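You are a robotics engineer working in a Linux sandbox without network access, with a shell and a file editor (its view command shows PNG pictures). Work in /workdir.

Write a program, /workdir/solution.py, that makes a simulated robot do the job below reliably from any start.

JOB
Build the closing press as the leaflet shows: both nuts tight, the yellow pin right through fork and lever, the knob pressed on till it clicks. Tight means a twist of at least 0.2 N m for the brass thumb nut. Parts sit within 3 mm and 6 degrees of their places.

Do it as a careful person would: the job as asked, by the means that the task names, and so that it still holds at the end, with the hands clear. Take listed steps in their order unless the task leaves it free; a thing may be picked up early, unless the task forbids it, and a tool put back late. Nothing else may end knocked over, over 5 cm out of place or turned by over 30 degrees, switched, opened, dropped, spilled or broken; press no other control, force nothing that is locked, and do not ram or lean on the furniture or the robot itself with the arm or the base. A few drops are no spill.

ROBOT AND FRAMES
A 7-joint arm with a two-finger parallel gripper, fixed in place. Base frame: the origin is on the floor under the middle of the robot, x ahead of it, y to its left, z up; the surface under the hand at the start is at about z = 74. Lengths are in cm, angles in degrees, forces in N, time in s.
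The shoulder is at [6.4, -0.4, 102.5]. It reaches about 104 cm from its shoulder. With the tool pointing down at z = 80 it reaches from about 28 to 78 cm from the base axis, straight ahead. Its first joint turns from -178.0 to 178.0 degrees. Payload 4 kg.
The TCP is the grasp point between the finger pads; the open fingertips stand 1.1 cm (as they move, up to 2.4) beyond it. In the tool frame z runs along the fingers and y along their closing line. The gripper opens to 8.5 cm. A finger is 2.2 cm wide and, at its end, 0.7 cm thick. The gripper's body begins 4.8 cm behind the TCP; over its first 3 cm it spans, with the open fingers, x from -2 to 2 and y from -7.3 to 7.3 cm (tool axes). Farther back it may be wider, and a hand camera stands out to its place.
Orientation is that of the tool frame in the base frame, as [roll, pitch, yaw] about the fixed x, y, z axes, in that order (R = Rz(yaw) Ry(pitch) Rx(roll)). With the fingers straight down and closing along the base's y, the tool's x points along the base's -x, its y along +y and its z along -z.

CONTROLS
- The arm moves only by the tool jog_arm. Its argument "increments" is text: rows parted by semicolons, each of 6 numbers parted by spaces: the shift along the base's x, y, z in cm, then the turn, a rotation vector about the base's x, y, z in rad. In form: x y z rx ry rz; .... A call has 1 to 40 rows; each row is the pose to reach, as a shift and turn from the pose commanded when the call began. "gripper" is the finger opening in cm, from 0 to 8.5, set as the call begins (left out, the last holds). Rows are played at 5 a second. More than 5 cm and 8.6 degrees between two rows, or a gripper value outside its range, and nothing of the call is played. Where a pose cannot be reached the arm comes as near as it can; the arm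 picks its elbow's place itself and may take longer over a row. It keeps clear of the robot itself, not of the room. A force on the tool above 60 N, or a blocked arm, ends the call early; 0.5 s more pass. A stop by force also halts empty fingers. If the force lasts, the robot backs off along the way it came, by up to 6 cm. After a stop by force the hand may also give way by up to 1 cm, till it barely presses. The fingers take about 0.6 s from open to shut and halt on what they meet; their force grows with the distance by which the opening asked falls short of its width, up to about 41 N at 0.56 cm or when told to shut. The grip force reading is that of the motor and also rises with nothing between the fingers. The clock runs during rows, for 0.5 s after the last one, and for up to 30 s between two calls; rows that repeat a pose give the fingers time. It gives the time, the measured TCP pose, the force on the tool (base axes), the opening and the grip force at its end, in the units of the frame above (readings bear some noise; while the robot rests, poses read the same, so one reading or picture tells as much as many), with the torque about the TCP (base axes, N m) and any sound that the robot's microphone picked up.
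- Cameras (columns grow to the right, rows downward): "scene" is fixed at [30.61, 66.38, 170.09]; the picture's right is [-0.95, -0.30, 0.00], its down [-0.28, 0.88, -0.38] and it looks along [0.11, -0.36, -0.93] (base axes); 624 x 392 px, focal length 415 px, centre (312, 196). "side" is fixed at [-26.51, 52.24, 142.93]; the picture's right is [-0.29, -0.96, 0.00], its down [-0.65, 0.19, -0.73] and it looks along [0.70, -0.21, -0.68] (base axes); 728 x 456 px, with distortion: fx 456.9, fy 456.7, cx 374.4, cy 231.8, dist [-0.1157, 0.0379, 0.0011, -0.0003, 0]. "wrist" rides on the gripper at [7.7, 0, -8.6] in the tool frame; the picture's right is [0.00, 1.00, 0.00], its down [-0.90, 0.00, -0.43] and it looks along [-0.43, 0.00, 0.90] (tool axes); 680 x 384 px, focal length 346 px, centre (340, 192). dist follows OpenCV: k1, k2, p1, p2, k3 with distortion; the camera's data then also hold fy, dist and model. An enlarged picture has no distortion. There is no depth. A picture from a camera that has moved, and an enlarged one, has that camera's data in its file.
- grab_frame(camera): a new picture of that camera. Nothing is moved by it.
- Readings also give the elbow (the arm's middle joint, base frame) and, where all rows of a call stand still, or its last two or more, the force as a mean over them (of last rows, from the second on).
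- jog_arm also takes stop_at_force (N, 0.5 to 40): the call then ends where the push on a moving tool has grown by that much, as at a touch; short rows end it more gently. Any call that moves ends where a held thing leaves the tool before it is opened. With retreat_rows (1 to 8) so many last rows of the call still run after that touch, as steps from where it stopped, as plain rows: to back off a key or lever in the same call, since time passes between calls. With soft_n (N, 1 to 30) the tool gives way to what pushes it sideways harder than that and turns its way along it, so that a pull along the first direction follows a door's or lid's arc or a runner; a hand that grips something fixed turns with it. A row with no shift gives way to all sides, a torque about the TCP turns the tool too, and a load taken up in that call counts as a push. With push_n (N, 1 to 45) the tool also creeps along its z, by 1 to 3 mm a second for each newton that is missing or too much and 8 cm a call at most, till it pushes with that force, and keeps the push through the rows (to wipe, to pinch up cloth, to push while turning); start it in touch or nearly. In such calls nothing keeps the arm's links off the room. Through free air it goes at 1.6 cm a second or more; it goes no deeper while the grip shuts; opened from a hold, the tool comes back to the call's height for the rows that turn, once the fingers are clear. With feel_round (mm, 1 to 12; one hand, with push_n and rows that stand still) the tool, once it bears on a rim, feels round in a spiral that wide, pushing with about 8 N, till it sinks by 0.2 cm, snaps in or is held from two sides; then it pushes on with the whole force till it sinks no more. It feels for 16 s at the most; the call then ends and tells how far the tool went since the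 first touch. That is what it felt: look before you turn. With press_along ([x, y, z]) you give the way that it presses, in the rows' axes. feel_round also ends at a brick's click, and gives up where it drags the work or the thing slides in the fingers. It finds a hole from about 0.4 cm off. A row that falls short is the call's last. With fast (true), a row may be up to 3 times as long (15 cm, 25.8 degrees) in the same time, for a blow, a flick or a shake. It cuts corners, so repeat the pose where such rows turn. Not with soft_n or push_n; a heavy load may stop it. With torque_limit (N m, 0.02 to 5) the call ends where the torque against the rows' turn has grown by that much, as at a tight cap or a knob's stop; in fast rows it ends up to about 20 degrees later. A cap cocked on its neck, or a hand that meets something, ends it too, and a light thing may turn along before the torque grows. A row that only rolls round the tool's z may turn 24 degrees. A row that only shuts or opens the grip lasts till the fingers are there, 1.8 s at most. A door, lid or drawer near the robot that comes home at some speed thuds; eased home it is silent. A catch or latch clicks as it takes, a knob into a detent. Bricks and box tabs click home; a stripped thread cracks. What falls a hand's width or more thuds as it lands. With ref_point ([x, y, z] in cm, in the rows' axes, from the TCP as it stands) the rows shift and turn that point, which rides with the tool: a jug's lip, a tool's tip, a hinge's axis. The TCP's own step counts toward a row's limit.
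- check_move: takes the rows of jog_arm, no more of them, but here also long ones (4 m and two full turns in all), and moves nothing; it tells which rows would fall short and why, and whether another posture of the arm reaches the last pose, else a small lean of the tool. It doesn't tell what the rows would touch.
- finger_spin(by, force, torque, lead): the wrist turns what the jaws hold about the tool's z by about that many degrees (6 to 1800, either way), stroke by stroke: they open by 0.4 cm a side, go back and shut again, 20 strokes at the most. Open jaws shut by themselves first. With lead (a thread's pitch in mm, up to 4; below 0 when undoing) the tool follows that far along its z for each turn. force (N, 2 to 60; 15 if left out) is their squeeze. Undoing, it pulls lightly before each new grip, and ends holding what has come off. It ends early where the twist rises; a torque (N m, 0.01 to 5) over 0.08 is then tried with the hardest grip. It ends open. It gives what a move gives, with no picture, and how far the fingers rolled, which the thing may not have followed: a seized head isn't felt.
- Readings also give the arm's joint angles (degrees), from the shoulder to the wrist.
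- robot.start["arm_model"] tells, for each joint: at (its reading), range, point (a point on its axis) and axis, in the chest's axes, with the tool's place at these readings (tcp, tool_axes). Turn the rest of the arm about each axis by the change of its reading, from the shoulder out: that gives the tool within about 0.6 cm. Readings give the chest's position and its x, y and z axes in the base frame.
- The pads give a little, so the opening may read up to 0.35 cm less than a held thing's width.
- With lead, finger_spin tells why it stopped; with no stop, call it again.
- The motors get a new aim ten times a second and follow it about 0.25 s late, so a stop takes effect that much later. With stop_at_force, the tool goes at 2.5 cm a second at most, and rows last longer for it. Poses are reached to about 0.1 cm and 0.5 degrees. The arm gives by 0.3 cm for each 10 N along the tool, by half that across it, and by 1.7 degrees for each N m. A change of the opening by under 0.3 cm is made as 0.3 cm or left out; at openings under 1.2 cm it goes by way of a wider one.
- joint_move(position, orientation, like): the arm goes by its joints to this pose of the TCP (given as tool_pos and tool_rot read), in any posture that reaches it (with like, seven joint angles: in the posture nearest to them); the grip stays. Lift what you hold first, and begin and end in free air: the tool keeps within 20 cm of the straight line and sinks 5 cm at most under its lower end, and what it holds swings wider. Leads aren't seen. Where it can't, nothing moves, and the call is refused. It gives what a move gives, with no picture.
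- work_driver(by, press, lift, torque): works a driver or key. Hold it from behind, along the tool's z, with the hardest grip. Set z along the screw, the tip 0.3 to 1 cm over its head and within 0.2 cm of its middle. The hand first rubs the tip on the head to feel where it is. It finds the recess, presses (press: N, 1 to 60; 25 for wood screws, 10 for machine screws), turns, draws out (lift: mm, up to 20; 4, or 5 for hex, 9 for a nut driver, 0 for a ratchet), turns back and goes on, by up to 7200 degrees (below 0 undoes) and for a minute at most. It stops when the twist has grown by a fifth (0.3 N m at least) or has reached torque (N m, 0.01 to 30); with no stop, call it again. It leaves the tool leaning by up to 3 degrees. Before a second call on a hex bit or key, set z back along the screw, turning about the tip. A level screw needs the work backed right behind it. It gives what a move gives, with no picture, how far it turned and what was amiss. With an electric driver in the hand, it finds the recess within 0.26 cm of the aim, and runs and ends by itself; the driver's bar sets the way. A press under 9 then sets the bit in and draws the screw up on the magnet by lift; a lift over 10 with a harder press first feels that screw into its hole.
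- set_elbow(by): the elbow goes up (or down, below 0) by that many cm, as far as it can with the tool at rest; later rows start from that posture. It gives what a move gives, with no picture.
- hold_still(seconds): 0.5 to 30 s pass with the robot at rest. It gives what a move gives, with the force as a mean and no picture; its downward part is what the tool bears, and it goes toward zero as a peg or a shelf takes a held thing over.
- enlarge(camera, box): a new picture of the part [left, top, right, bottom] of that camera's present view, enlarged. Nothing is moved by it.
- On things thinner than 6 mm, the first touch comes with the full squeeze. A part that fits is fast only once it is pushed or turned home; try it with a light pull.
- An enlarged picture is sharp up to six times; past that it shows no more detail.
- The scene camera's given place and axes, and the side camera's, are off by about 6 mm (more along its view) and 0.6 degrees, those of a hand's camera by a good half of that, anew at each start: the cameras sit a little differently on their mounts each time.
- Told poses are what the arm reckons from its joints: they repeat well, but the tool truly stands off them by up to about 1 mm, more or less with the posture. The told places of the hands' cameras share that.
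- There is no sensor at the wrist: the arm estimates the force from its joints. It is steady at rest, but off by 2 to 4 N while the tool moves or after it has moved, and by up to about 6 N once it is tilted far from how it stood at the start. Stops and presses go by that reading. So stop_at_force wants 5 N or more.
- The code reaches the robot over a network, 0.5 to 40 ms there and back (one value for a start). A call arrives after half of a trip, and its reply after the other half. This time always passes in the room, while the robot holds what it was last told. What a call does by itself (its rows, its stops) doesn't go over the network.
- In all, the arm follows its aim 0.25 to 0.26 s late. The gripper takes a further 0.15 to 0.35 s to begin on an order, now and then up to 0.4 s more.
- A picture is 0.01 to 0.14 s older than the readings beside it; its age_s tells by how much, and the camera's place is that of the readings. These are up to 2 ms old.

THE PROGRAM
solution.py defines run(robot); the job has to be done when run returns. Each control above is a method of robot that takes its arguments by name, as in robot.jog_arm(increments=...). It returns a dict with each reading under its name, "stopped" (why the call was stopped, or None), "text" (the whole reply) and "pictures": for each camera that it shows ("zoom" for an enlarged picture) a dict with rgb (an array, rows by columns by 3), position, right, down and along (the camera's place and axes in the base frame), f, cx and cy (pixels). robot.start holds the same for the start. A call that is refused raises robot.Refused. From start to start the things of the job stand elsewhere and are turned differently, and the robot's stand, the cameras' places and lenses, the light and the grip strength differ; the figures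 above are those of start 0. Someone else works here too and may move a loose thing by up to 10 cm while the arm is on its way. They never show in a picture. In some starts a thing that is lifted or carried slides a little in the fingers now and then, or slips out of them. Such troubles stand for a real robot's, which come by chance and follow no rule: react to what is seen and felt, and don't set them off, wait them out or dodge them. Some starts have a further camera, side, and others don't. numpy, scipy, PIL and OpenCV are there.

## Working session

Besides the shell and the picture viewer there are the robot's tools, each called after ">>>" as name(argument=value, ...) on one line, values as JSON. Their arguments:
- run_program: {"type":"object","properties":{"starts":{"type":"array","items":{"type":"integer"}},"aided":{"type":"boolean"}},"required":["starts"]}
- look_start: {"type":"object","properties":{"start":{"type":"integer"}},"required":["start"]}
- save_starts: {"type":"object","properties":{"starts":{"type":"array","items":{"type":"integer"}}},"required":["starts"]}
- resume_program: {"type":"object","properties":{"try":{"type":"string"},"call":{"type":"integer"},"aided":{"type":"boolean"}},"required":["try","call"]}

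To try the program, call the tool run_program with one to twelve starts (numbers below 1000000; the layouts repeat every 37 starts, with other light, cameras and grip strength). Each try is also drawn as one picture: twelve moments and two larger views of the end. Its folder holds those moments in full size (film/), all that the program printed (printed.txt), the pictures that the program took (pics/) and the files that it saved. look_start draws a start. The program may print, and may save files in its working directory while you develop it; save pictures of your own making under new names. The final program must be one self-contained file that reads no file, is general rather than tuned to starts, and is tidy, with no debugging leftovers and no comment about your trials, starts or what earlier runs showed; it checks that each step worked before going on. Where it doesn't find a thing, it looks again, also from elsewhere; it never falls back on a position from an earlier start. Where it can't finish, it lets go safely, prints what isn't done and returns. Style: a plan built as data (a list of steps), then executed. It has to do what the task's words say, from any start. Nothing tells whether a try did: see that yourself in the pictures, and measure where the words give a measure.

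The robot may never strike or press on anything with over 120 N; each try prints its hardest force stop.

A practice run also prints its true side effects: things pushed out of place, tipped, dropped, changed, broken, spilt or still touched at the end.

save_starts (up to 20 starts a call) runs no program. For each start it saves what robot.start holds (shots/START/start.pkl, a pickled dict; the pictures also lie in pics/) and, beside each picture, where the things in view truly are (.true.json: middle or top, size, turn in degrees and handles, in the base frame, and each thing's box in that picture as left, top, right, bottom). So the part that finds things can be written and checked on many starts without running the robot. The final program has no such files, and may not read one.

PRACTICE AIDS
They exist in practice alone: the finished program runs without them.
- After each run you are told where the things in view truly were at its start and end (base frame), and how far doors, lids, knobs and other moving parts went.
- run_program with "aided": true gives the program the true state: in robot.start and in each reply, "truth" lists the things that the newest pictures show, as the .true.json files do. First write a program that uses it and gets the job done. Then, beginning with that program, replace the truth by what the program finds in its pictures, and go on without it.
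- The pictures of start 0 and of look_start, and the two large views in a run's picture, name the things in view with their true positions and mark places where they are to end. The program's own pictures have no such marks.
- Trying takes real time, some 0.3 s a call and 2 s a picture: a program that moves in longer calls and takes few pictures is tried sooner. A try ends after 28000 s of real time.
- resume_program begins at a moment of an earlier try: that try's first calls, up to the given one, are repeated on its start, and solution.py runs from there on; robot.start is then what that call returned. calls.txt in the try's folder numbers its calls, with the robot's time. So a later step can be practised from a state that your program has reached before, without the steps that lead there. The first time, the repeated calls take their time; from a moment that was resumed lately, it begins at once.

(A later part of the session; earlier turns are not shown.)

```bash
cd /workdir && ls && wc -l src/*.py x/log.py
```

```text
__pycache__
base3.npy
build.sh
cam.npy
dev.py
devlib.py
layouts.pkl
lg.sh
m1.py
m2.py
m3.py
m4.py
m5.py
m6.py
m7.py
mont.py
mount10.npy
mount3.npy
pics
res.sh
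runs
shots
show.py
solution.py
src
start0
sub.py
t_base.py
t_col.py
t_ng.py
t_sh.py
t_spot.py
tr.sh
v
x
  229 src/10_geom.py
  121 src/20_models.py
  235 src/30_vision.py
   62 src/35_spot.py
  190 src/40_hand.py
  223 src/50_bench.py
   88 src/60_grip.py
  326 src/70_build.py
   81 x/log.py
 1555 total
```

```bash
cd /workdir && cat src/10_geom.py src/20_models.py
```

```text
import contextlib
import itertools
from collections import namedtuple

import cv2
import numpy as np
from scipy import ndimage
from scipy.spatial.transform import Rotation

# ---------------------------------------------------------------- poses

X, Y, Z = np.eye(3)


def pose(at=(0, 0, 0), turn=(0, 0, 0)):
    """4x4 pose from a place (cm) and a rotation vector (degrees)."""
    m = np.eye(4)
    m[:3, :3] = Rotation.from_rotvec(np.array(turn, float), degrees=True).as_matrix()
    m[:3, 3] = at
    return m


def inv(m):
    out = np.eye(4)
    out[:3, :3] = m[:3, :3].T
    out[:3, 3] = -m[:3, :3].T @ m[:3, 3]
    return out


def apply(m, points):
    return np.asarray(points, float) @ m[:3, :3].T + m[:3, 3]


def shifted(m, by):
    return pose(by) @ m


def turn_of(m):
    return Rotation.from_matrix(m[:3, :3]).as_rotvec(degrees=True)


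def turned(m, turn, about=None):
    """The pose turned by a rotation vector (degrees) about its own origin, or about a point."""
    about = m[:3, 3] if about is None else np.asarray(about, float)
    return pose(about, turn) @ pose(-about) @ m


def blend(a, b, share):
    return shifted(turned(a, share * turn_of(b @ inv(a))), share * (b - a)[:3, 3])


def gap(a, b):
    """Distance (cm) and angle (degrees) between two poses."""
    return np.linalg.norm((a - b)[:3, 3]), np.linalg.norm(turn_of(a @ inv(b)))


def yaw_of(m):
    return np.degrees(np.arctan2(m[1, 0], m[0, 0]))


def on_end(m):
    """Whether the pose's z points about straight up or down."""
    return abs(m[2, 2]) > 0.95


def wrap(angle, period=360):
    return (angle + period / 2) % period - period / 2


def unit(v):
    return v / (np.linalg.norm(v, axis=-1, keepdims=True) + 1e-12)


def angle_between(a, b):
    return np.degrees(np.arccos(np.clip(unit(a) @ unit(b), -1, 1)))


# ---------------------------------------------------------------- shapes

class Solid:
    """A convex piece of a shape: what lies behind all `faces` and within `radius` of `mid` over the `curved` axes.

    A hole only adds its rims to the outline; a solid that is not drawn only hides and obstructs;
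    one without rims runs smoothly into its neighbours.
    `error` is how far (cm) the real edges may lie off.
    """

    def __init__(self, corners, faces, lines=(), curved=(), colour=None, hole=False, drawn=True, rims=True, error=0.02):
        corners = np.array(corners, float)
        self.mid, self.half = (corners.max(0) + corners.min(0)) / 2, np.ptp(corners, axis=0) / 2
        self.faces = np.array(faces, float).reshape(-1, 3)
        self.levels = (corners @ self.faces.T).max(0)
        self.lines, self.curved = list(lines), list(curved)
        self.radius = self.half[self.curved[0]] if curved else 0.0
        self.colour, self.hole, self.drawn, self.rims, self.error = colour, hole, drawn, rims, error

    def distance(self, points):
        q = points @ self.faces.T - self.levels
        if self.curved:
            q = np.c_[q, np.linalg.norm((points - self.mid)[:, self.curved], axis=1) - self.radius]
        return q.max(1)

    def skin(self, step=0.4):
        """Points spread over the surface."""
        steps = [np.linspace(-h, h, int(2 * h / step) + 2) for h in self.half]
        points = np.stack(np.meshgrid(*steps), -1).reshape(-1, 3)
        if self.curved:
            out = np.linalg.norm(points[:, self.curved], axis=1, keepdims=True)
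            points[:, self.curved] *= self.radius / np.maximum(out, self.radius)
        return self.mid + points[np.abs(self.distance(self.mid + points)) < 0.05]

    def entry(self, eye, rays, grow=0.0):
        """Where along each ray from the eye the solid begins (inf for a miss)."""
        rate = rays @ self.faces.T + 1e-12
        cut = (self.levels + grow - self.faces @ eye) / rate
        near = np.where(rate < 0, cut, 0).max(1, initial=0)
        far = np.where(rate > 0, cut, np.inf).min(1, initial=np.inf)
        if self.curved:
            d, c = rays[:, self.curved], (eye - self.mid)[self.curved]
            a, b = (d * d).sum(1) + 1e-12, d @ c
            disc = b * b - a * (c @ c - (self.radius + grow) ** 2)
            root = np.sqrt(np.maximum(disc, 0))
            near = np.maximum(near, (-b - root) / a)
            far = np.where(disc > 0, np.minimum(far, (-b + root) / a), -1)
        return np.where(near < far, near, np.inf)

    def outline(self, eye, step):
        """Points and directions of the edges, with the contours that a curved face shows to the eye."""
        def shares(length):
            n = max(1, int(length / step))
            return (np.arange(n)[:, None] + 0.5) / n

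        def line(a, b):
            t = shares(np.linalg.norm(b - a))
            return a + t * (b - a), np.tile(unit(b - a), (len(t), 1))

        def ring(centre, a, b, radius):
            t = 2 * np.pi * shares(max(2 * np.pi * radius, 12 * step))
            return centre + radius * (np.cos(t) * a + np.sin(t) * b), np.cos(t) * b - np.sin(t) * a

        out = [line(a, b) for a, b in self.lines]
        if self.curved:
            axes = np.eye(3)[self.curved]
            to_eye = (eye - self.mid) @ axes.T @ axes
            sine = min(self.radius / (np.linalg.norm(to_eye) + 1e-9), 1)
            centre = self.mid + unit(to_eye) * self.radius * sine
            radius = self.radius * np.sqrt(1 - sine ** 2)
            if len(axes) == 2:
                length = self.faces[0] * self.half
                side = radius * unit(np.cross(length, to_eye))
                for s in (-1, 1):
                    if self.rims:
                        out.append(ring(self.mid + s * length, *axes, self.radius))
                    if not self.hole and sine < 1:
                        out.append(line(centre + s * side - length, centre + s * side + length))
            else:
                a = unit(np.cross(to_eye, [0.6, 0.8, 0]))
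                out.append(ring(centre, a, unit(np.cross(to_eye, a)), radius))
        return np.hstack([np.zeros((2, 0, 3)), *out])


def span_of(value):
    """A single number stands for the span from minus it to plus it."""
    return (-value, value) if np.isscalar(value) else tuple(sorted(value))


def prism(polygon, span, colour=None, axis=2, **kw):
    """A convex polygon over the other two axes, drawn out along `axis`."""
    along = np.eye(3)[axis]
    ring = np.insert(np.array(polygon, float), axis, 0, axis=1)
    sides = unit(np.cross(np.roll(ring, -1, 0) - ring, along))
    sides *= np.sign(((ring - ring.mean(0)) * sides).sum(1, keepdims=True))
    low, high = (ring + s * along for s in span_of(span))
    lines = [*zip(low, np.roll(low, -1, 0)), *zip(high, np.roll(high, -1, 0)), *zip(low, high)]
    return Solid([*low, *high], [along, -along, *sides], lines, colour=colour, **kw)


def box(x, y, z, colour=None, **kw):
    (x0, x1), (y0, y1) = span_of(x), span_of(y)
    return prism([(x0, y0), (x1, y0), (x1, y1), (x0, y1)], z, colour, **kw)


def drum(radius, span, colour=None, at=(0, 0), axis=2, **kw):
    along = np.eye(3)[axis]
    corners = [np.insert(np.add(at, s * radius), axis, end) for s, end in zip((-1.0, 1.0), span_of(span))]
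    return Solid(corners, [along, -along], curved=[i for i in range(3) if i != axis], colour=colour, **kw)


def bevelled(radius, span, colour=None, bevel=0.06, **kw):
    low, high = span
    return [drum(radius, (low + bevel, high - bevel), colour, **kw), drum(radius - bevel, span, colour, **kw)]


def ball(radius, at, colour=None):
    return Solid([np.add(at, -radius), np.add(at, radius)], [], curved=(0, 1, 2), colour=colour)


class Body(namedtuple('Body', 'solids pose')):
    """A shape (a list of solids) at a pose."""

    def distance(self, points):
        local = apply(inv(self.pose), points)
        return np.min([s.distance(local) for s in self.solids if not s.hole], axis=0)

    def skin(self):
        return apply(self.pose, np.vstack([s.skin() for s in self.solids if not s.hole]))

    def hides(self, eye, points, grow):
        back = inv(self.pose)
        eye, points = apply(back, eye), apply(back, points)
        return np.min([s.entry(eye, points - eye, grow) for s in self.solids if not s.hole], axis=0) < 1

    def outline(self, eye, step):
        """The edge points (own frame) that the body itself leaves in sight, and their directions."""
        local_eye = apply(inv(self.pose), eye)
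        points, tangents = [], []
        for solid in (s for s in self.solids if s.drawn):
            p, t = solid.outline(local_eye, step)
            keep = np.ones(len(p), bool)
            for other in self.solids:
                if other is not solid and not solid.hole and not other.hole:
                    keep &= other.distance(p) > 0.004
            points.append(p[keep])
            tangents.append(t[keep])
        points, tangents = np.vstack(points), np.vstack(tangents)
        seen = ~self.hides(eye, apply(self.pose, points), -0.012)
        return points[seen], tangents[seen]


# ---------------------------------------------------------------- the hand

WRIST_CAMERA = np.array([[0, -0.9026, -0.4305, 7.68], [1, 0, 0, 0], [0, -0.4305, 0.9026, -8.55], [0, 0, 0, 1]])
PICTURE, FOCAL = np.array([680, 384]), 346
WIDE_OPEN = 8.5
PAD_POINT = 0.8  # a part is held this far behind the fingertips


def fingertip(opening):
    """How far the fingertips stand beyond the TCP."""
    return 2.39 - 0.985 * (5.715 - np.sqrt(5.715 ** 2 - (opening / 2 - 0.55) ** 2))


def pads(opening):
    tip, corner, solids = fingertip(opening), 0.52, []
    for side in (-1, 1):
        y = (side * (opening / 2 + 0.018), side * (opening / 2 + 0.678))
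        solids += [box(1.1, y, (tip - 3.75, tip - corner)), box(1.1 - corner, y, (tip - corner, tip))]
        solids += [drum(corner, y, at=(s * (1.1 - corner), tip - corner), axis=1) for s in (-1, 1)]
    return solids


def hand_blocks(shut, opening):
    """The room that the hand takes between two openings: spans of x, |y| and z in the tool frame."""
    tip, inner, outer = fingertip(shut), shut / 2, opening / 2
    return np.array([
        [(-0.8, 0.8), (inner, outer + 0.7), (tip - 3.75, tip)],
        [(-1.1, 1.1), (inner, outer + 0.7), (tip - 3.75, tip - 0.3)],
        [(-0.7, 0.7), (inner, outer + 1.3), (tip - 4, tip - 0.5)],
        [(-1.9, 1.9), (inner, outer + 2.9), (-5, tip - 3.75)],
        [(-2, 2), (-1, outer + 3.2), (-6.3, -4.8)],
        [(-2, 2), (-1, 5.6 + 0.4 * outer), (-10, -6.3)],
        [(-3.75, 3.75), (-1, 3.75), (-14, -8.3)],
        [(-5.5, -3.2), (-1, 1.6), (-12, -8.3)],
        [(6.7, 9.4), (-1, 1.4), (-13.5, -8.2)],
        [(-4.7, 7.6), (-1, 4.7), (-35, -13.5)]])


# ---------------------------------------------------------------- the kit

PLATE, SHOULDER, POST_TOP, POST_X = 1.6, 9.45, 12.68, 5.5
SIDES = (-1, 1)


def slab(x, y, z, corner, colour):
    """A bar with its upright edges chamfered."""
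    (x0, x1), (y0, y1) = span_of(x), span_of(y)
    return prism([(x0, y0 + corner), (x0 + corner, y0), (x1 - corner, y0), (x1, y0 + corner),
                  (x1, y1 - corner), (x1 - corner, y1), (x0 + corner, y1), (x0, y1 - corner)], z, colour)


class Part:
    """A part of the kit, drawn upright with its foot at z = 0.

    fold: how often the shape repeats in a turn about its z (0: it is round); flip: its height, if either end may be up.
    holds: where it can be gripped, the best first: the point between the pads, the closing axis and the width there.
    turns: the ways in which it can lie on the table, the usual one first.
    """

    def __init__(self, name, solids, fold, holds=(), turns=(0 * Z,), flip=None):
        self.name, self.solids, self.fold, self.holds, self.flip = name, solids, fold, holds, flip
        self.skin = np.vstack([solid.skin() for solid in solids if not solid.hole])
        self.middle = (self.skin.min(0) + self.skin.max(0)) / 2
        self.rests = [self.resting(pose(turn=turn)) if turn.any() else pose() for turn in turns]

    def resting(self, turn):
        return shifted(turn, -apply(turn, self.middle) * (X + Y) - apply(turn, self.skin)[:, 2].min() * Z)


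BASE = Part('base', [
    box(7.8, 4.51, (0, PLATE), 'steel'),
    box(2.3, 1.6, (PLATE - 0.6, PLATE), hole=True, drawn=False),
    *(solid for s in SIDES for solid in (
        box((7.8 * s, 10 * s), 1.2, (0, 0.6), 'steel'),
        drum(0.59, (PLATE, SHOULDER), at=(POST_X * s, 0)),
        drum(0.4, (SHOULDER, POST_TOP - 0.15), at=(POST_X * s, 0), drawn=False),
        drum(0.29, (POST_TOP - 0.15, POST_TOP), at=(POST_X * s, 0))))],
    2)
DIE = Part('die', [
    box(2.2, 1.5, (0, 2.2), 'brass'), box(1.25, 0.43, (1.7, 2.2), hole=True)],
    2, [((0, 0, 2), Y, 3), ((0, 0, 2), X, 4.4), ((0, 0, 1.1), Y, 3), ((0, 0, 1.1), X, 4.4)],
    [0 * Z, 90 * X, 90 * Y, 180 * X])
SPRING = Part('spring', [
    drum(0.87, (0.25, 4.2), 'steel', error=0.12), drum(0.69, (0.25, 4.2), hole=True)],
    0, [((0, 0, 3.7), Y, 1.76), ((0, 0, 2.5), Y, 1.76)], [0 * Z, 90 * Y], flip=4.45)
RAM = Part('ram bar', [
    slab(7, 1.5, (0, 1.4), 0.2, 'steel'), drum(0.6, (0, 1.4), hole=True),
    *(drum(0.72, (0, 1.4), at=(POST_X * s, 0), hole=True) for s in SIDES)],
    2, [((x, 0, 1), Y, 3) for x in (0, -2, 2)], [0 * Z, 90 * X], flip=1.4)
PUNCH = Part('punch', [
    drum(0.5, (0.05, 2.8), 'black'), drum(1.0, (2.8, 3.73), 'black'), drum(0.93, (3.7, 3.8), 'black')],
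    0, [((0, 0, 3.55), Y, 2), ((0, 0, 2.8), Y, 2), ((0, 0, 1.3), Y, 1)], [0 * Z, 80 * Y, 180 * Y])
SPACER = Part('spacer', [
    *bevelled(1.3, (0, 2.1), 'red', 0.04), drum(0.745, (0, 2.1), hole=True)],
    0, [((0, 0, 1.3), Y, 2.6), ((0, 0, 2), Y, 2.6), ((0, 0, 1.05), Z, 2.1)], [0 * Z, 90 * Y], flip=2.1)
BRIDGE = Part('bridge', [
    slab(7, (-2.1, 1.5), (0, 1.4), 0.2, 'blue'), box(1.5, (1.5, 5.6), (0, 1.4), 'blue'),
    box((-1.5, -0.655), (2.7, 5.6), (1.4, 5), 'blue'), box((0.655, 1.4), (2.7, 5.6), (1.4, 5), 'blue'),
    box(0.655, (5.05, 5.6), (1.4, 4.6), 'blue'), box(0.655, (3.8, 5.05), (1.4, 2.8), 'blue', drawn=False),
    drum(0.5, (0.9, 1.4), at=(4, 3.8), axis=0, hole=True),
    drum(0.73, (0, 1.4), hole=True), *(drum(0.53, (0, 1.4), at=(POST_X * s, 0), hole=True) for s in SIDES)],
    1, [((-0.05, 3.9, 3), X, 2.9), *(((3 * s, -0.3, 1), Y, 3.6) for s in SIDES)], [0 * Z, -90 * X, 143 * X])
NUT = Part('thumb nut', [
    drum(1.31, (0.5, 1.5), 'brass'), drum(0.8, (0, 0.5), 'brass'), drum(0.425, (0, 1.5), hole=True)],
    0, [((0, 0, 1.25), Y, 2.65), ((0, 0, 1.7), Y, 2.65), ((0, 0, 0.75), Z, 1.5)], [0 * Z, 90 * Y, 180 * Y])
ROD = Part('push rod', [
    drum(0.597, (0.11, 3.79)), drum(0.51, (0, 3.9), 'steel')],
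    0, [((0, 0, 3.5), Y, 1.2), ((0, 0, 2), Y, 1.2), ((0, 0, 1.95), Z, 3.9)], [0 * Z, 90 * Y], flip=3.9)
LEVER = Part('lever', [
    prism([(-5.42, 0), (0.6, 0), (1, 0.4), (1, 1.6), (0.6, 2), (-4.62, 2), (-5.42, 1.5)], 0.6, 'steel', axis=0),
    drum(0.29, (-10.3, -5.42), at=(0, 1.05), axis=1), drum(0.69, (0.63, 1.4), 'steel', at=(0, -10.85)),
    drum(0.31, (1.4, 2.7), at=(0, -10.85)), drum(0.55, 0.6, at=(0, 1), axis=0, hole=True)],
    1, [((0, y, 1.15), X, 1.2) for y in (-3.4, -4.6, -1.8)], [0 * Z, 90 * Y, -90 * Y])
PIN = Part('pin', [
    *bevelled(0.7, (2.6, 3.8), 'brass'), drum(0.395, (0.4, 2.6), rims=False), drum(0.2, (-0.02, 0))],
    0, [*(((0, 0, z), Y, 1.4) for z in (4.05, 3.2, 2.3)), ((0, 0, 1.3), Y, 0.8), ((0, 0, 1.9), Z, 3.8)],
    [83 * Y, 115 * Y, 180 * Y])
KNOB = Part('knob', [
    ball(1.4, (0, 0, 1.1), 'black')],
    0, [((0, 0, 1.25), Y, 2.78)])
PLAINEST_FIRST = [BRIDGE, RAM, DIE, SPACER, NUT, KNOB, LEVER, PIN, PUNCH, ROD, SPRING]
```

```bash
cd /workdir && cat src/30_vision.py src/35_spot.py
```

```text
# ---------------------------------------------------------------- pictures

# Hues as log(red / green) and log(blue / green), against the grey of the press's base.
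HUES = {'mat': (-0.23, -0.15), 'steel': (0.01, 0.02), 'red': (0.9, -0.1), 'brass': (0.24, -0.9),
        'blue': (-0.3, 0.42), 'wood': (0.3, -0.3)}
BLACK_BELOW = -0.68


class View:
    """A picture with its camera. `mount` corrects the told place of the camera; `grey` is its white balance."""

    def __init__(self, picture, mount=None, grey=None):
        self.rgb, self.grey = np.ascontiguousarray(picture['rgb']), grey
        self.f, self.centre = picture['f'], np.array([picture['cx'], picture['cy']]) - 0.5
        self.size = np.array(self.rgb.shape[1::-1])
        self.told = pose(picture['position'])
        axes = np.column_stack([picture['right'], picture['down'], picture['along']])
        self.told[:3, :3] = Rotation.from_matrix(axes).as_matrix()
        self.pose = self.told if mount is None else self.told @ mount
        self._slopes = None

    @property
    def eye(self):
        return self.pose[:3, 3]

    def project(self, points, camera=None):
        p = apply(inv(self.pose if camera is None else camera), points)
        return self.f * p[..., :2] / np.maximum(p[..., 2:], 0.1) + self.centre

    def rays(self, pixels):
        p = (np.asarray(pixels, float) - self.centre) / self.f
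        return np.concatenate([p, np.ones_like(p[..., :1])], -1) @ self.pose[:3, :3].T

    def on_level(self, pixels, z):
        rays = self.rays(pixels)
        return self.eye + rays * (z - self.eye[2]) / np.minimum(rays[..., 2:], -1e-3)

    def shows(self, pixels, margin=3):
        return ((pixels > margin) & (pixels < self.size - 1 - margin)).all(-1)

    def scale(self, point):
        """Pixels to the cm at that point."""
        return self.f / max((point - self.eye) @ self.pose[:3, 2], 1)

    def tones(self, pixels=None):
        """The two hue values and the log of the brightness, at these pixels or everywhere."""
        rgb = cv2.blur(self.rgb, (3, 3)) if pixels is None else sample(self.rgb, pixels[None])[0]
        logs = np.log(rgb + np.float32(3))
        return np.stack([logs[..., 0] - logs[..., 1], logs[..., 2] - logs[..., 1], logs[..., 1]], -1)

    def has_colour(self, colour, pixels=None):
        a, b, light = np.moveaxis(self.tones(pixels) - self.grey, -1, 0)
        nearest = np.argmin([(a - u) ** 2 + (b - v) ** 2 for u, v in HUES.values()], axis=0)
        if colour in ('steel', 'black'):
            return (nearest == list(HUES).index('steel')) & ((light < BLACK_BELOW) == (colour == 'black'))
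        return nearest == list(HUES).index(colour)

    def edge_profiles(self, pixels, normals, reach):
        """Edge strength (in units of the picture's grain) along each normal, at every half pixel."""
        if self._slopes is None:
            soft = cv2.GaussianBlur(np.sqrt(self.rgb.astype(np.float32) + 6), (0, 0), 0.9)
            slopes = [cv2.Sobel(soft, cv2.CV_32F, *d) for d in ((1, 0), (0, 1))]
            grain = max(np.median(np.linalg.norm(slopes[0][::3, ::3], axis=2)), 0.08)
            self._slopes = [s / grain for s in slopes]
        offsets = np.arange(-2 * reach, 2 * reach + 1) / 2
        tangents = normals[:, ::-1] * [1, -1]
        line = pixels[:, None] + offsets[:, None] * normals[:, None]
        gx, gy = (np.mean([sample(s, line + k * tangents[:, None]) for k in (-1.2, 0, 1.2)], axis=0)
                  for s in self._slopes)
        across, along = (np.linalg.norm(gx * d[:, :1, None] + gy * d[:, 1:, None], axis=2)
                         for d in (normals, tangents))
        return np.maximum(across - 0.6 * along, 0)


def sample(image, pixels):
    return cv2.remap(image, pixels.astype(np.float32), None, cv2.INTER_LINEAR, borderMode=cv2.BORDER_REPLICATE)


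class Edges:
    """The outline of a body as a view should show it, and the edges found in the picture near to it."""

    def __init__(self, view, body, others=(), reach=4, count=400):
        self.view, self.reach = view, int(np.ceil(reach))
        scale = view.scale(body.pose[:3, 3])
        step = max(3 / scale, sum(s.half.sum() for s in body.solids if s.drawn) * 3 / count)
        points, tangents = body.outline(view.eye, step)
        world = apply(body.pose, points)
        pixels = view.project(world)
        ahead = view.project(apply(body.pose, points + 0.01 * tangents)) - pixels
        keep = view.shows(pixels) & (np.linalg.norm(ahead, axis=1) > 0.002 * scale)
        for other in others:
            keep &= ~other.hides(view.eye, world, 0.03)
        self.points, self.pixels = points[keep], pixels[keep]
        self.normals = unit(ahead[keep])[:, ::-1] * [1, -1]
        self.peaks = np.zeros((len(self.points), 4 * self.reach + 1))
        self.offsets = self.peaks + np.arange(-2 * self.reach, 2 * self.reach + 1) / 2
        if len(self.points):
            g = view.edge_profiles(self.pixels, self.normals, self.reach)
            left, mid, right = g[:, :-2], g[:, 1:-1], g[:, 2:]
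            top = (mid > left) & (mid >= right) & (mid > 2.0)
            self.peaks[:, 1:-1] = top * mid / (mid + 6)
            self.offsets[:, 1:-1] += top * 0.25 * (left - right) / np.minimum(left - 2 * mid + right, -1e-6)

    def travel(self, body_pose, camera=None):
        """How far (pixels) each point lies along its normal with the body at that pose."""
        return ((self.view.project(apply(body_pose, self.points), camera) - self.pixels) * self.normals).sum(1)

    def support(self, travel, width):
        """Mean edge strength met by the outline, for each row of `travel`."""
        span = np.arange(-int(4 * width), int(4 * width) + 1)
        padded = np.pad(self.peaks, ((0, 0), (len(span), len(span))))
        spread = np.max([np.roll(padded, k, 1) * np.exp(-0.5 * (k / 2 / width) ** 2) for k in span], axis=0)
        index = np.clip(np.rint(2 * (travel + self.reach)).astype(int) + len(span), 0, spread.shape[1] - 1)
        return spread[np.arange(len(self.points)), index].sum(-1)

    def match(self, travel, width):
        """Offset and weight of the likeliest edge for each point."""
        likely = self.peaks / (1 + ((self.offsets - travel[:, None]) / width) ** 2) ** 2
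        best = likely.argmax(1)
        rows = np.arange(len(best))
        return self.offsets[rows, best], likely[rows, best]


def jacobian(function, x, steps):
    base = function(x)
    return base, np.column_stack([(function(x + d) - base) / h for d, h in zip(np.diag(steps), steps)])


def refine(edges, travel, x, spread, widths=(2.5, 1.5, 1.0, 0.8, 0.7, 0.7), trust=1.0):
    """Least squares on the matched edges; travel(x) lists each outline's travel, `spread` is the prior on x."""
    for width in widths:
        now, slope = jacobian(lambda v: np.concatenate(travel(v)), x, spread * 1e-3)
        found = [e.match(t, width) for e, t in zip(edges, travel(x))]
        goal, weight = (np.concatenate(column) for column in zip(*found))
        weight = weight * trust
        normal = slope.T @ (weight[:, None] * slope) + np.diag(1 / spread ** 2)
        x = x + np.linalg.solve(normal, slope.T @ (weight * (goal - now)) - x / spread ** 2)
    return x


Fit = namedtuple('Fit', 'pose score count')


def fit_body(views, body, spread, others=(), rounds=2, pivot=None):
    """Moves a body until its outline lies on the edges in the views.

    `spread` is how far it may be off: shifts (cm) and turns (degrees) along and about the axes of `pivot`.
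    The score is the share of the outline that meets an edge.
    """
    spread = np.array(spread, float)
    spread[3:] *= any(len(solid.curved) < 3 for solid in body.solids)
    free = spread > 0
    pivot = pose(body.pose[:3, 3]) if pivot is None else pivot
    start = inv(pivot) @ body.pose
    random = np.random.default_rng(0)

    def placed(x):
        full = np.zeros(6)
        full[free] = x
        return pivot @ pose(full[:3], full[3:]) @ start

    size = max(np.linalg.norm(np.abs(apply(start, s.mid)) + s.half) for s in body.solids)
    slack = np.hypot(spread[:3].max(), np.radians(spread[3:].max()) * size)
    error = max(s.error for s in body.solids) * max(view.scale(pivot[:3, 3]) for view in views)
    x, spread = np.zeros(free.sum()), spread[free]
    for attempt in range(rounds):
        wide = attempt == 0
        edges = [Edges(v, Body(body.solids, placed(x)), others,
                       np.clip(1.6 * slack * v.scale(pivot[:3, 3]), 4, 70) if wide else 5) for v in views]
        edges = [e for e in edges if len(e.points)]
        if sum(len(e.points) for e in edges) < 12:
            return Fit(body.pose, 0.0, 0)
        if wide:
            slopes = [jacobian(lambda v: e.travel(placed(v)), x, spread * 1e-3)[1] for e in edges]
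            elite, noise = np.zeros((1, len(x))), np.diag(spread * 0.7)
            for width in np.geomspace(max(1.5, edges[0].reach / 10), 1.0, 5):
                tries = elite[random.integers(len(elite), size=1500)] + random.normal(size=(1500, len(x))) @ noise
                tries = np.vstack([elite, np.clip(tries, -1.5 * spread, 1.5 * spread)])
                merit = sum(e.support(tries @ s.T, width) for e, s in zip(edges, slopes))
                elite = tries[np.argsort(-merit)[:24]]
                noise = 0.45 * np.linalg.cholesky(np.atleast_2d(np.cov(elite.T)) + np.diag((0.02 * spread) ** 2)).T
            x = elite[0]
        trust = min(30 / np.mean([len(e.points) for e in edges]), 1) / max(error, 1) ** 2
        x = refine(edges, lambda v: [e.travel(placed(v)) for e in edges], x, spread, trust=trust)
    met = np.concatenate([e.match(e.travel(placed(x)), 1.6)[1] for e in edges])
    return Fit(placed(x), float(np.mean(np.minimum(met / 0.35, 1))), len(met))


def colour_share(views, body, others=()):
    """How much of what the body shows from above has its colour in the views."""
    skin, back = body.skin(), inv(body.pose)
    low, high = skin.min(0), skin.max(0)
    spots = low + np.random.default_rng(0).random((500, 3)) * (high - low) * (X + Y)
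    eye = apply(back, (low + high) / 2 + 500 * Z)
    rays = apply(back, spots) - eye
    depths = np.array([s.entry(eye, rays, 0.02 if s.hole else -0.04) for s in body.solids])
    hits = []
    for index, solid in enumerate(body.solids):
        on = (depths.argmin(0) == index) & np.isfinite(depths[index])
        if solid.colour and on.any():
            points = apply(body.pose, eye + rays[on] * depths[index, on, None])
            for view in views:
                seen = view.shows(view.project(points))
                for other in others:
                    seen &= ~other.hides(view.eye, points, 0.03)
                if seen.any():
                    hits.append(view.has_colour(solid.colour, view.project(points[seen])))
    return float(np.concatenate(hits).mean()) if hits else 0.0


def calibrate(base_views, finger_views, base_pose, mount):
    """Fits the wrist camera's mount and the base's pose to views of the base and of the robot's own fingers."""
    for spread in (0.3, 0.3, 0.1):
        edges, starts = [], []
        for view, solids, at in ([(v, BASE.solids, base_pose) for v in base_views]
                                 + [(v, pads(w), np.eye(4)) for v, w in finger_views]):
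            view.pose = view.told @ mount
            loose = (1, 1, 1, 0, 0, 4) if solids is BASE.solids else (1, 1, 1, 0, 0, 2)
            starts.append(fit_body([view], Body(solids, at), spread * np.array(loose)).pose)
            edges.append(Edges(view, Body(solids, starts[-1]), count=600))

        def travel(x):
            places = [base_pose @ pose(x[6:9], x[9] * Z)] * len(base_views) + [np.eye(4)] * len(finger_views)
            return [e.travel(p, e.view.told @ mount @ pose(x[:3], x[3:6])) for e, p in zip(edges, places)]

        prior = np.array([0.4] * 6 + [1, 1, 1, 2])
        x = np.zeros(10)
        for _ in range(2):
            now, slope = jacobian(lambda v: np.concatenate(travel(v)), x, prior * 1e-3)
            x = x - np.linalg.solve(slope.T @ slope + np.diag(1 / prior ** 2), slope.T @ now + x / prior ** 2)
        x = refine(edges, travel, x, prior, (3, 2, 2, 1.5))
        mount, base_pose = mount @ pose(x[:3], x[3:6]), base_pose @ pose(x[6:9], x[9] * Z)
    return mount, base_pose


class Plan:
    """The views laid flat over a patch of the table, on any level, to look for a shape from above."""

    def __init__(self, views, frame, half, cell=0.125):
        self.views, self.cell = views, cell
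        self.size = tuple(int(2 * h / cell) for h in half)
        self.corner = frame @ pose([-half[0], -half[1], 0])
        self._edges = {}

    def flat(self, view, image, level):
        """The image as it falls on that level, and where it does."""
        to_camera = inv(view.pose) @ self.corner @ pose(level * Z)
        lens = np.array([[view.f, 0, view.centre[0]], [0, view.f, view.centre[1]], [0, 0, 1]])
        warp = lens @ (to_camera[:3, [0, 1, 3]] * [self.cell, self.cell, 1])
        inside = np.pad(np.ones(view.size[::-1] - 8, np.float32), 4)
        return [cv2.warpPerspective(i, warp, self.size, flags=cv2.WARP_INVERSE_MAP | cv2.INTER_LINEAR)
                for i in (image, inside)]

    def edges(self, level):
        """Edge directions as doubled angles (cosine and sine), averaged over the views."""
        if level not in self._edges:
            total, count = 0, 0.25
            for view in self.views:
                soft = cv2.GaussianBlur(np.sqrt(view.rgb.astype(np.float32) + 6), (0, 0), 0.9)
                image, seen = self.flat(view, soft, level)
                gx, gy = (cv2.Sobel(image, cv2.CV_32F, *d) for d in ((1, 0), (0, 1)))
                doubled = np.array([np.einsum('ijk,ijk->ij', *pair) for pair in ((gx - gy, gx + gy), (2 * gx, gy))])
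                total = total + seen * doubled / (np.hypot(*doubled) + 2.5)
                count = count + seen
            self._edges[level] = [cv2.GaussianBlur(m, (0, 0), 0.8) for m in total / count]
        return self._edges[level]

    def spot(self, part, rest, most):
        """The poses at which the part's outline, lying that way, best meets edges."""
        body = Body(part.solids, rest)
        points, tangents = body.outline(apply(rest, part.middle) + 30 * Z, 0.15)
        points, tangents = apply(rest, points), tangents @ rest[:3, :3].T
        points, tangents = (a[np.abs(tangents[:, 2]) < 0.5] for a in (points, tangents))
        levels = np.round(points[:, 2] * 2) / 2
        radius = np.linalg.norm(points[:, :2], axis=1).max()
        fold = part.fold if on_end(rest) else 1
        yaws = np.arange(0, 360 / fold, max(4, 14 / radius)) if fold else [0]
        half = int(radius / self.cell) + 2
        scores, best_yaw = np.zeros((2, *self.size[::-1]), np.float32)
        for yaw in yaws:
            turn = pose(turn=yaw * Z)
            columns, rows = np.rint(apply(turn, points)[:, :2] / self.cell).astype(int).T + half
            doubled = 2 * np.arctan2(*apply(turn, tangents)[:, 1::-1].T) + np.pi
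            score = 0
            for level in np.unique(levels):
                on = levels == level
                if on.mean() > 0.15:
                    for found, wanted in zip(self.edges(level), (np.cos(doubled), np.sin(doubled))):
                        kernel = np.zeros((2 * half + 1, 2 * half + 1), np.float32)
                        np.add.at(kernel, (rows[on], columns[on]), wanted[on] / len(points))
                        score = score + cv2.filter2D(found, -1, kernel, borderType=cv2.BORDER_CONSTANT)
            best_yaw[score > scores] = yaw
            scores = np.maximum(scores, score)
        rows, columns = np.nonzero((scores == cv2.dilate(scores, np.ones((15, 15)))) & (scores > 0.1))
        peaks = sorted(zip(rows, columns), key=lambda at: -scores[at])[:most]
        return [(self.corner @ pose([c * self.cell, r * self.cell, 0], best_yaw[r, c] * Z) @ rest, scores[r, c])
                for r, c in peaks]
```

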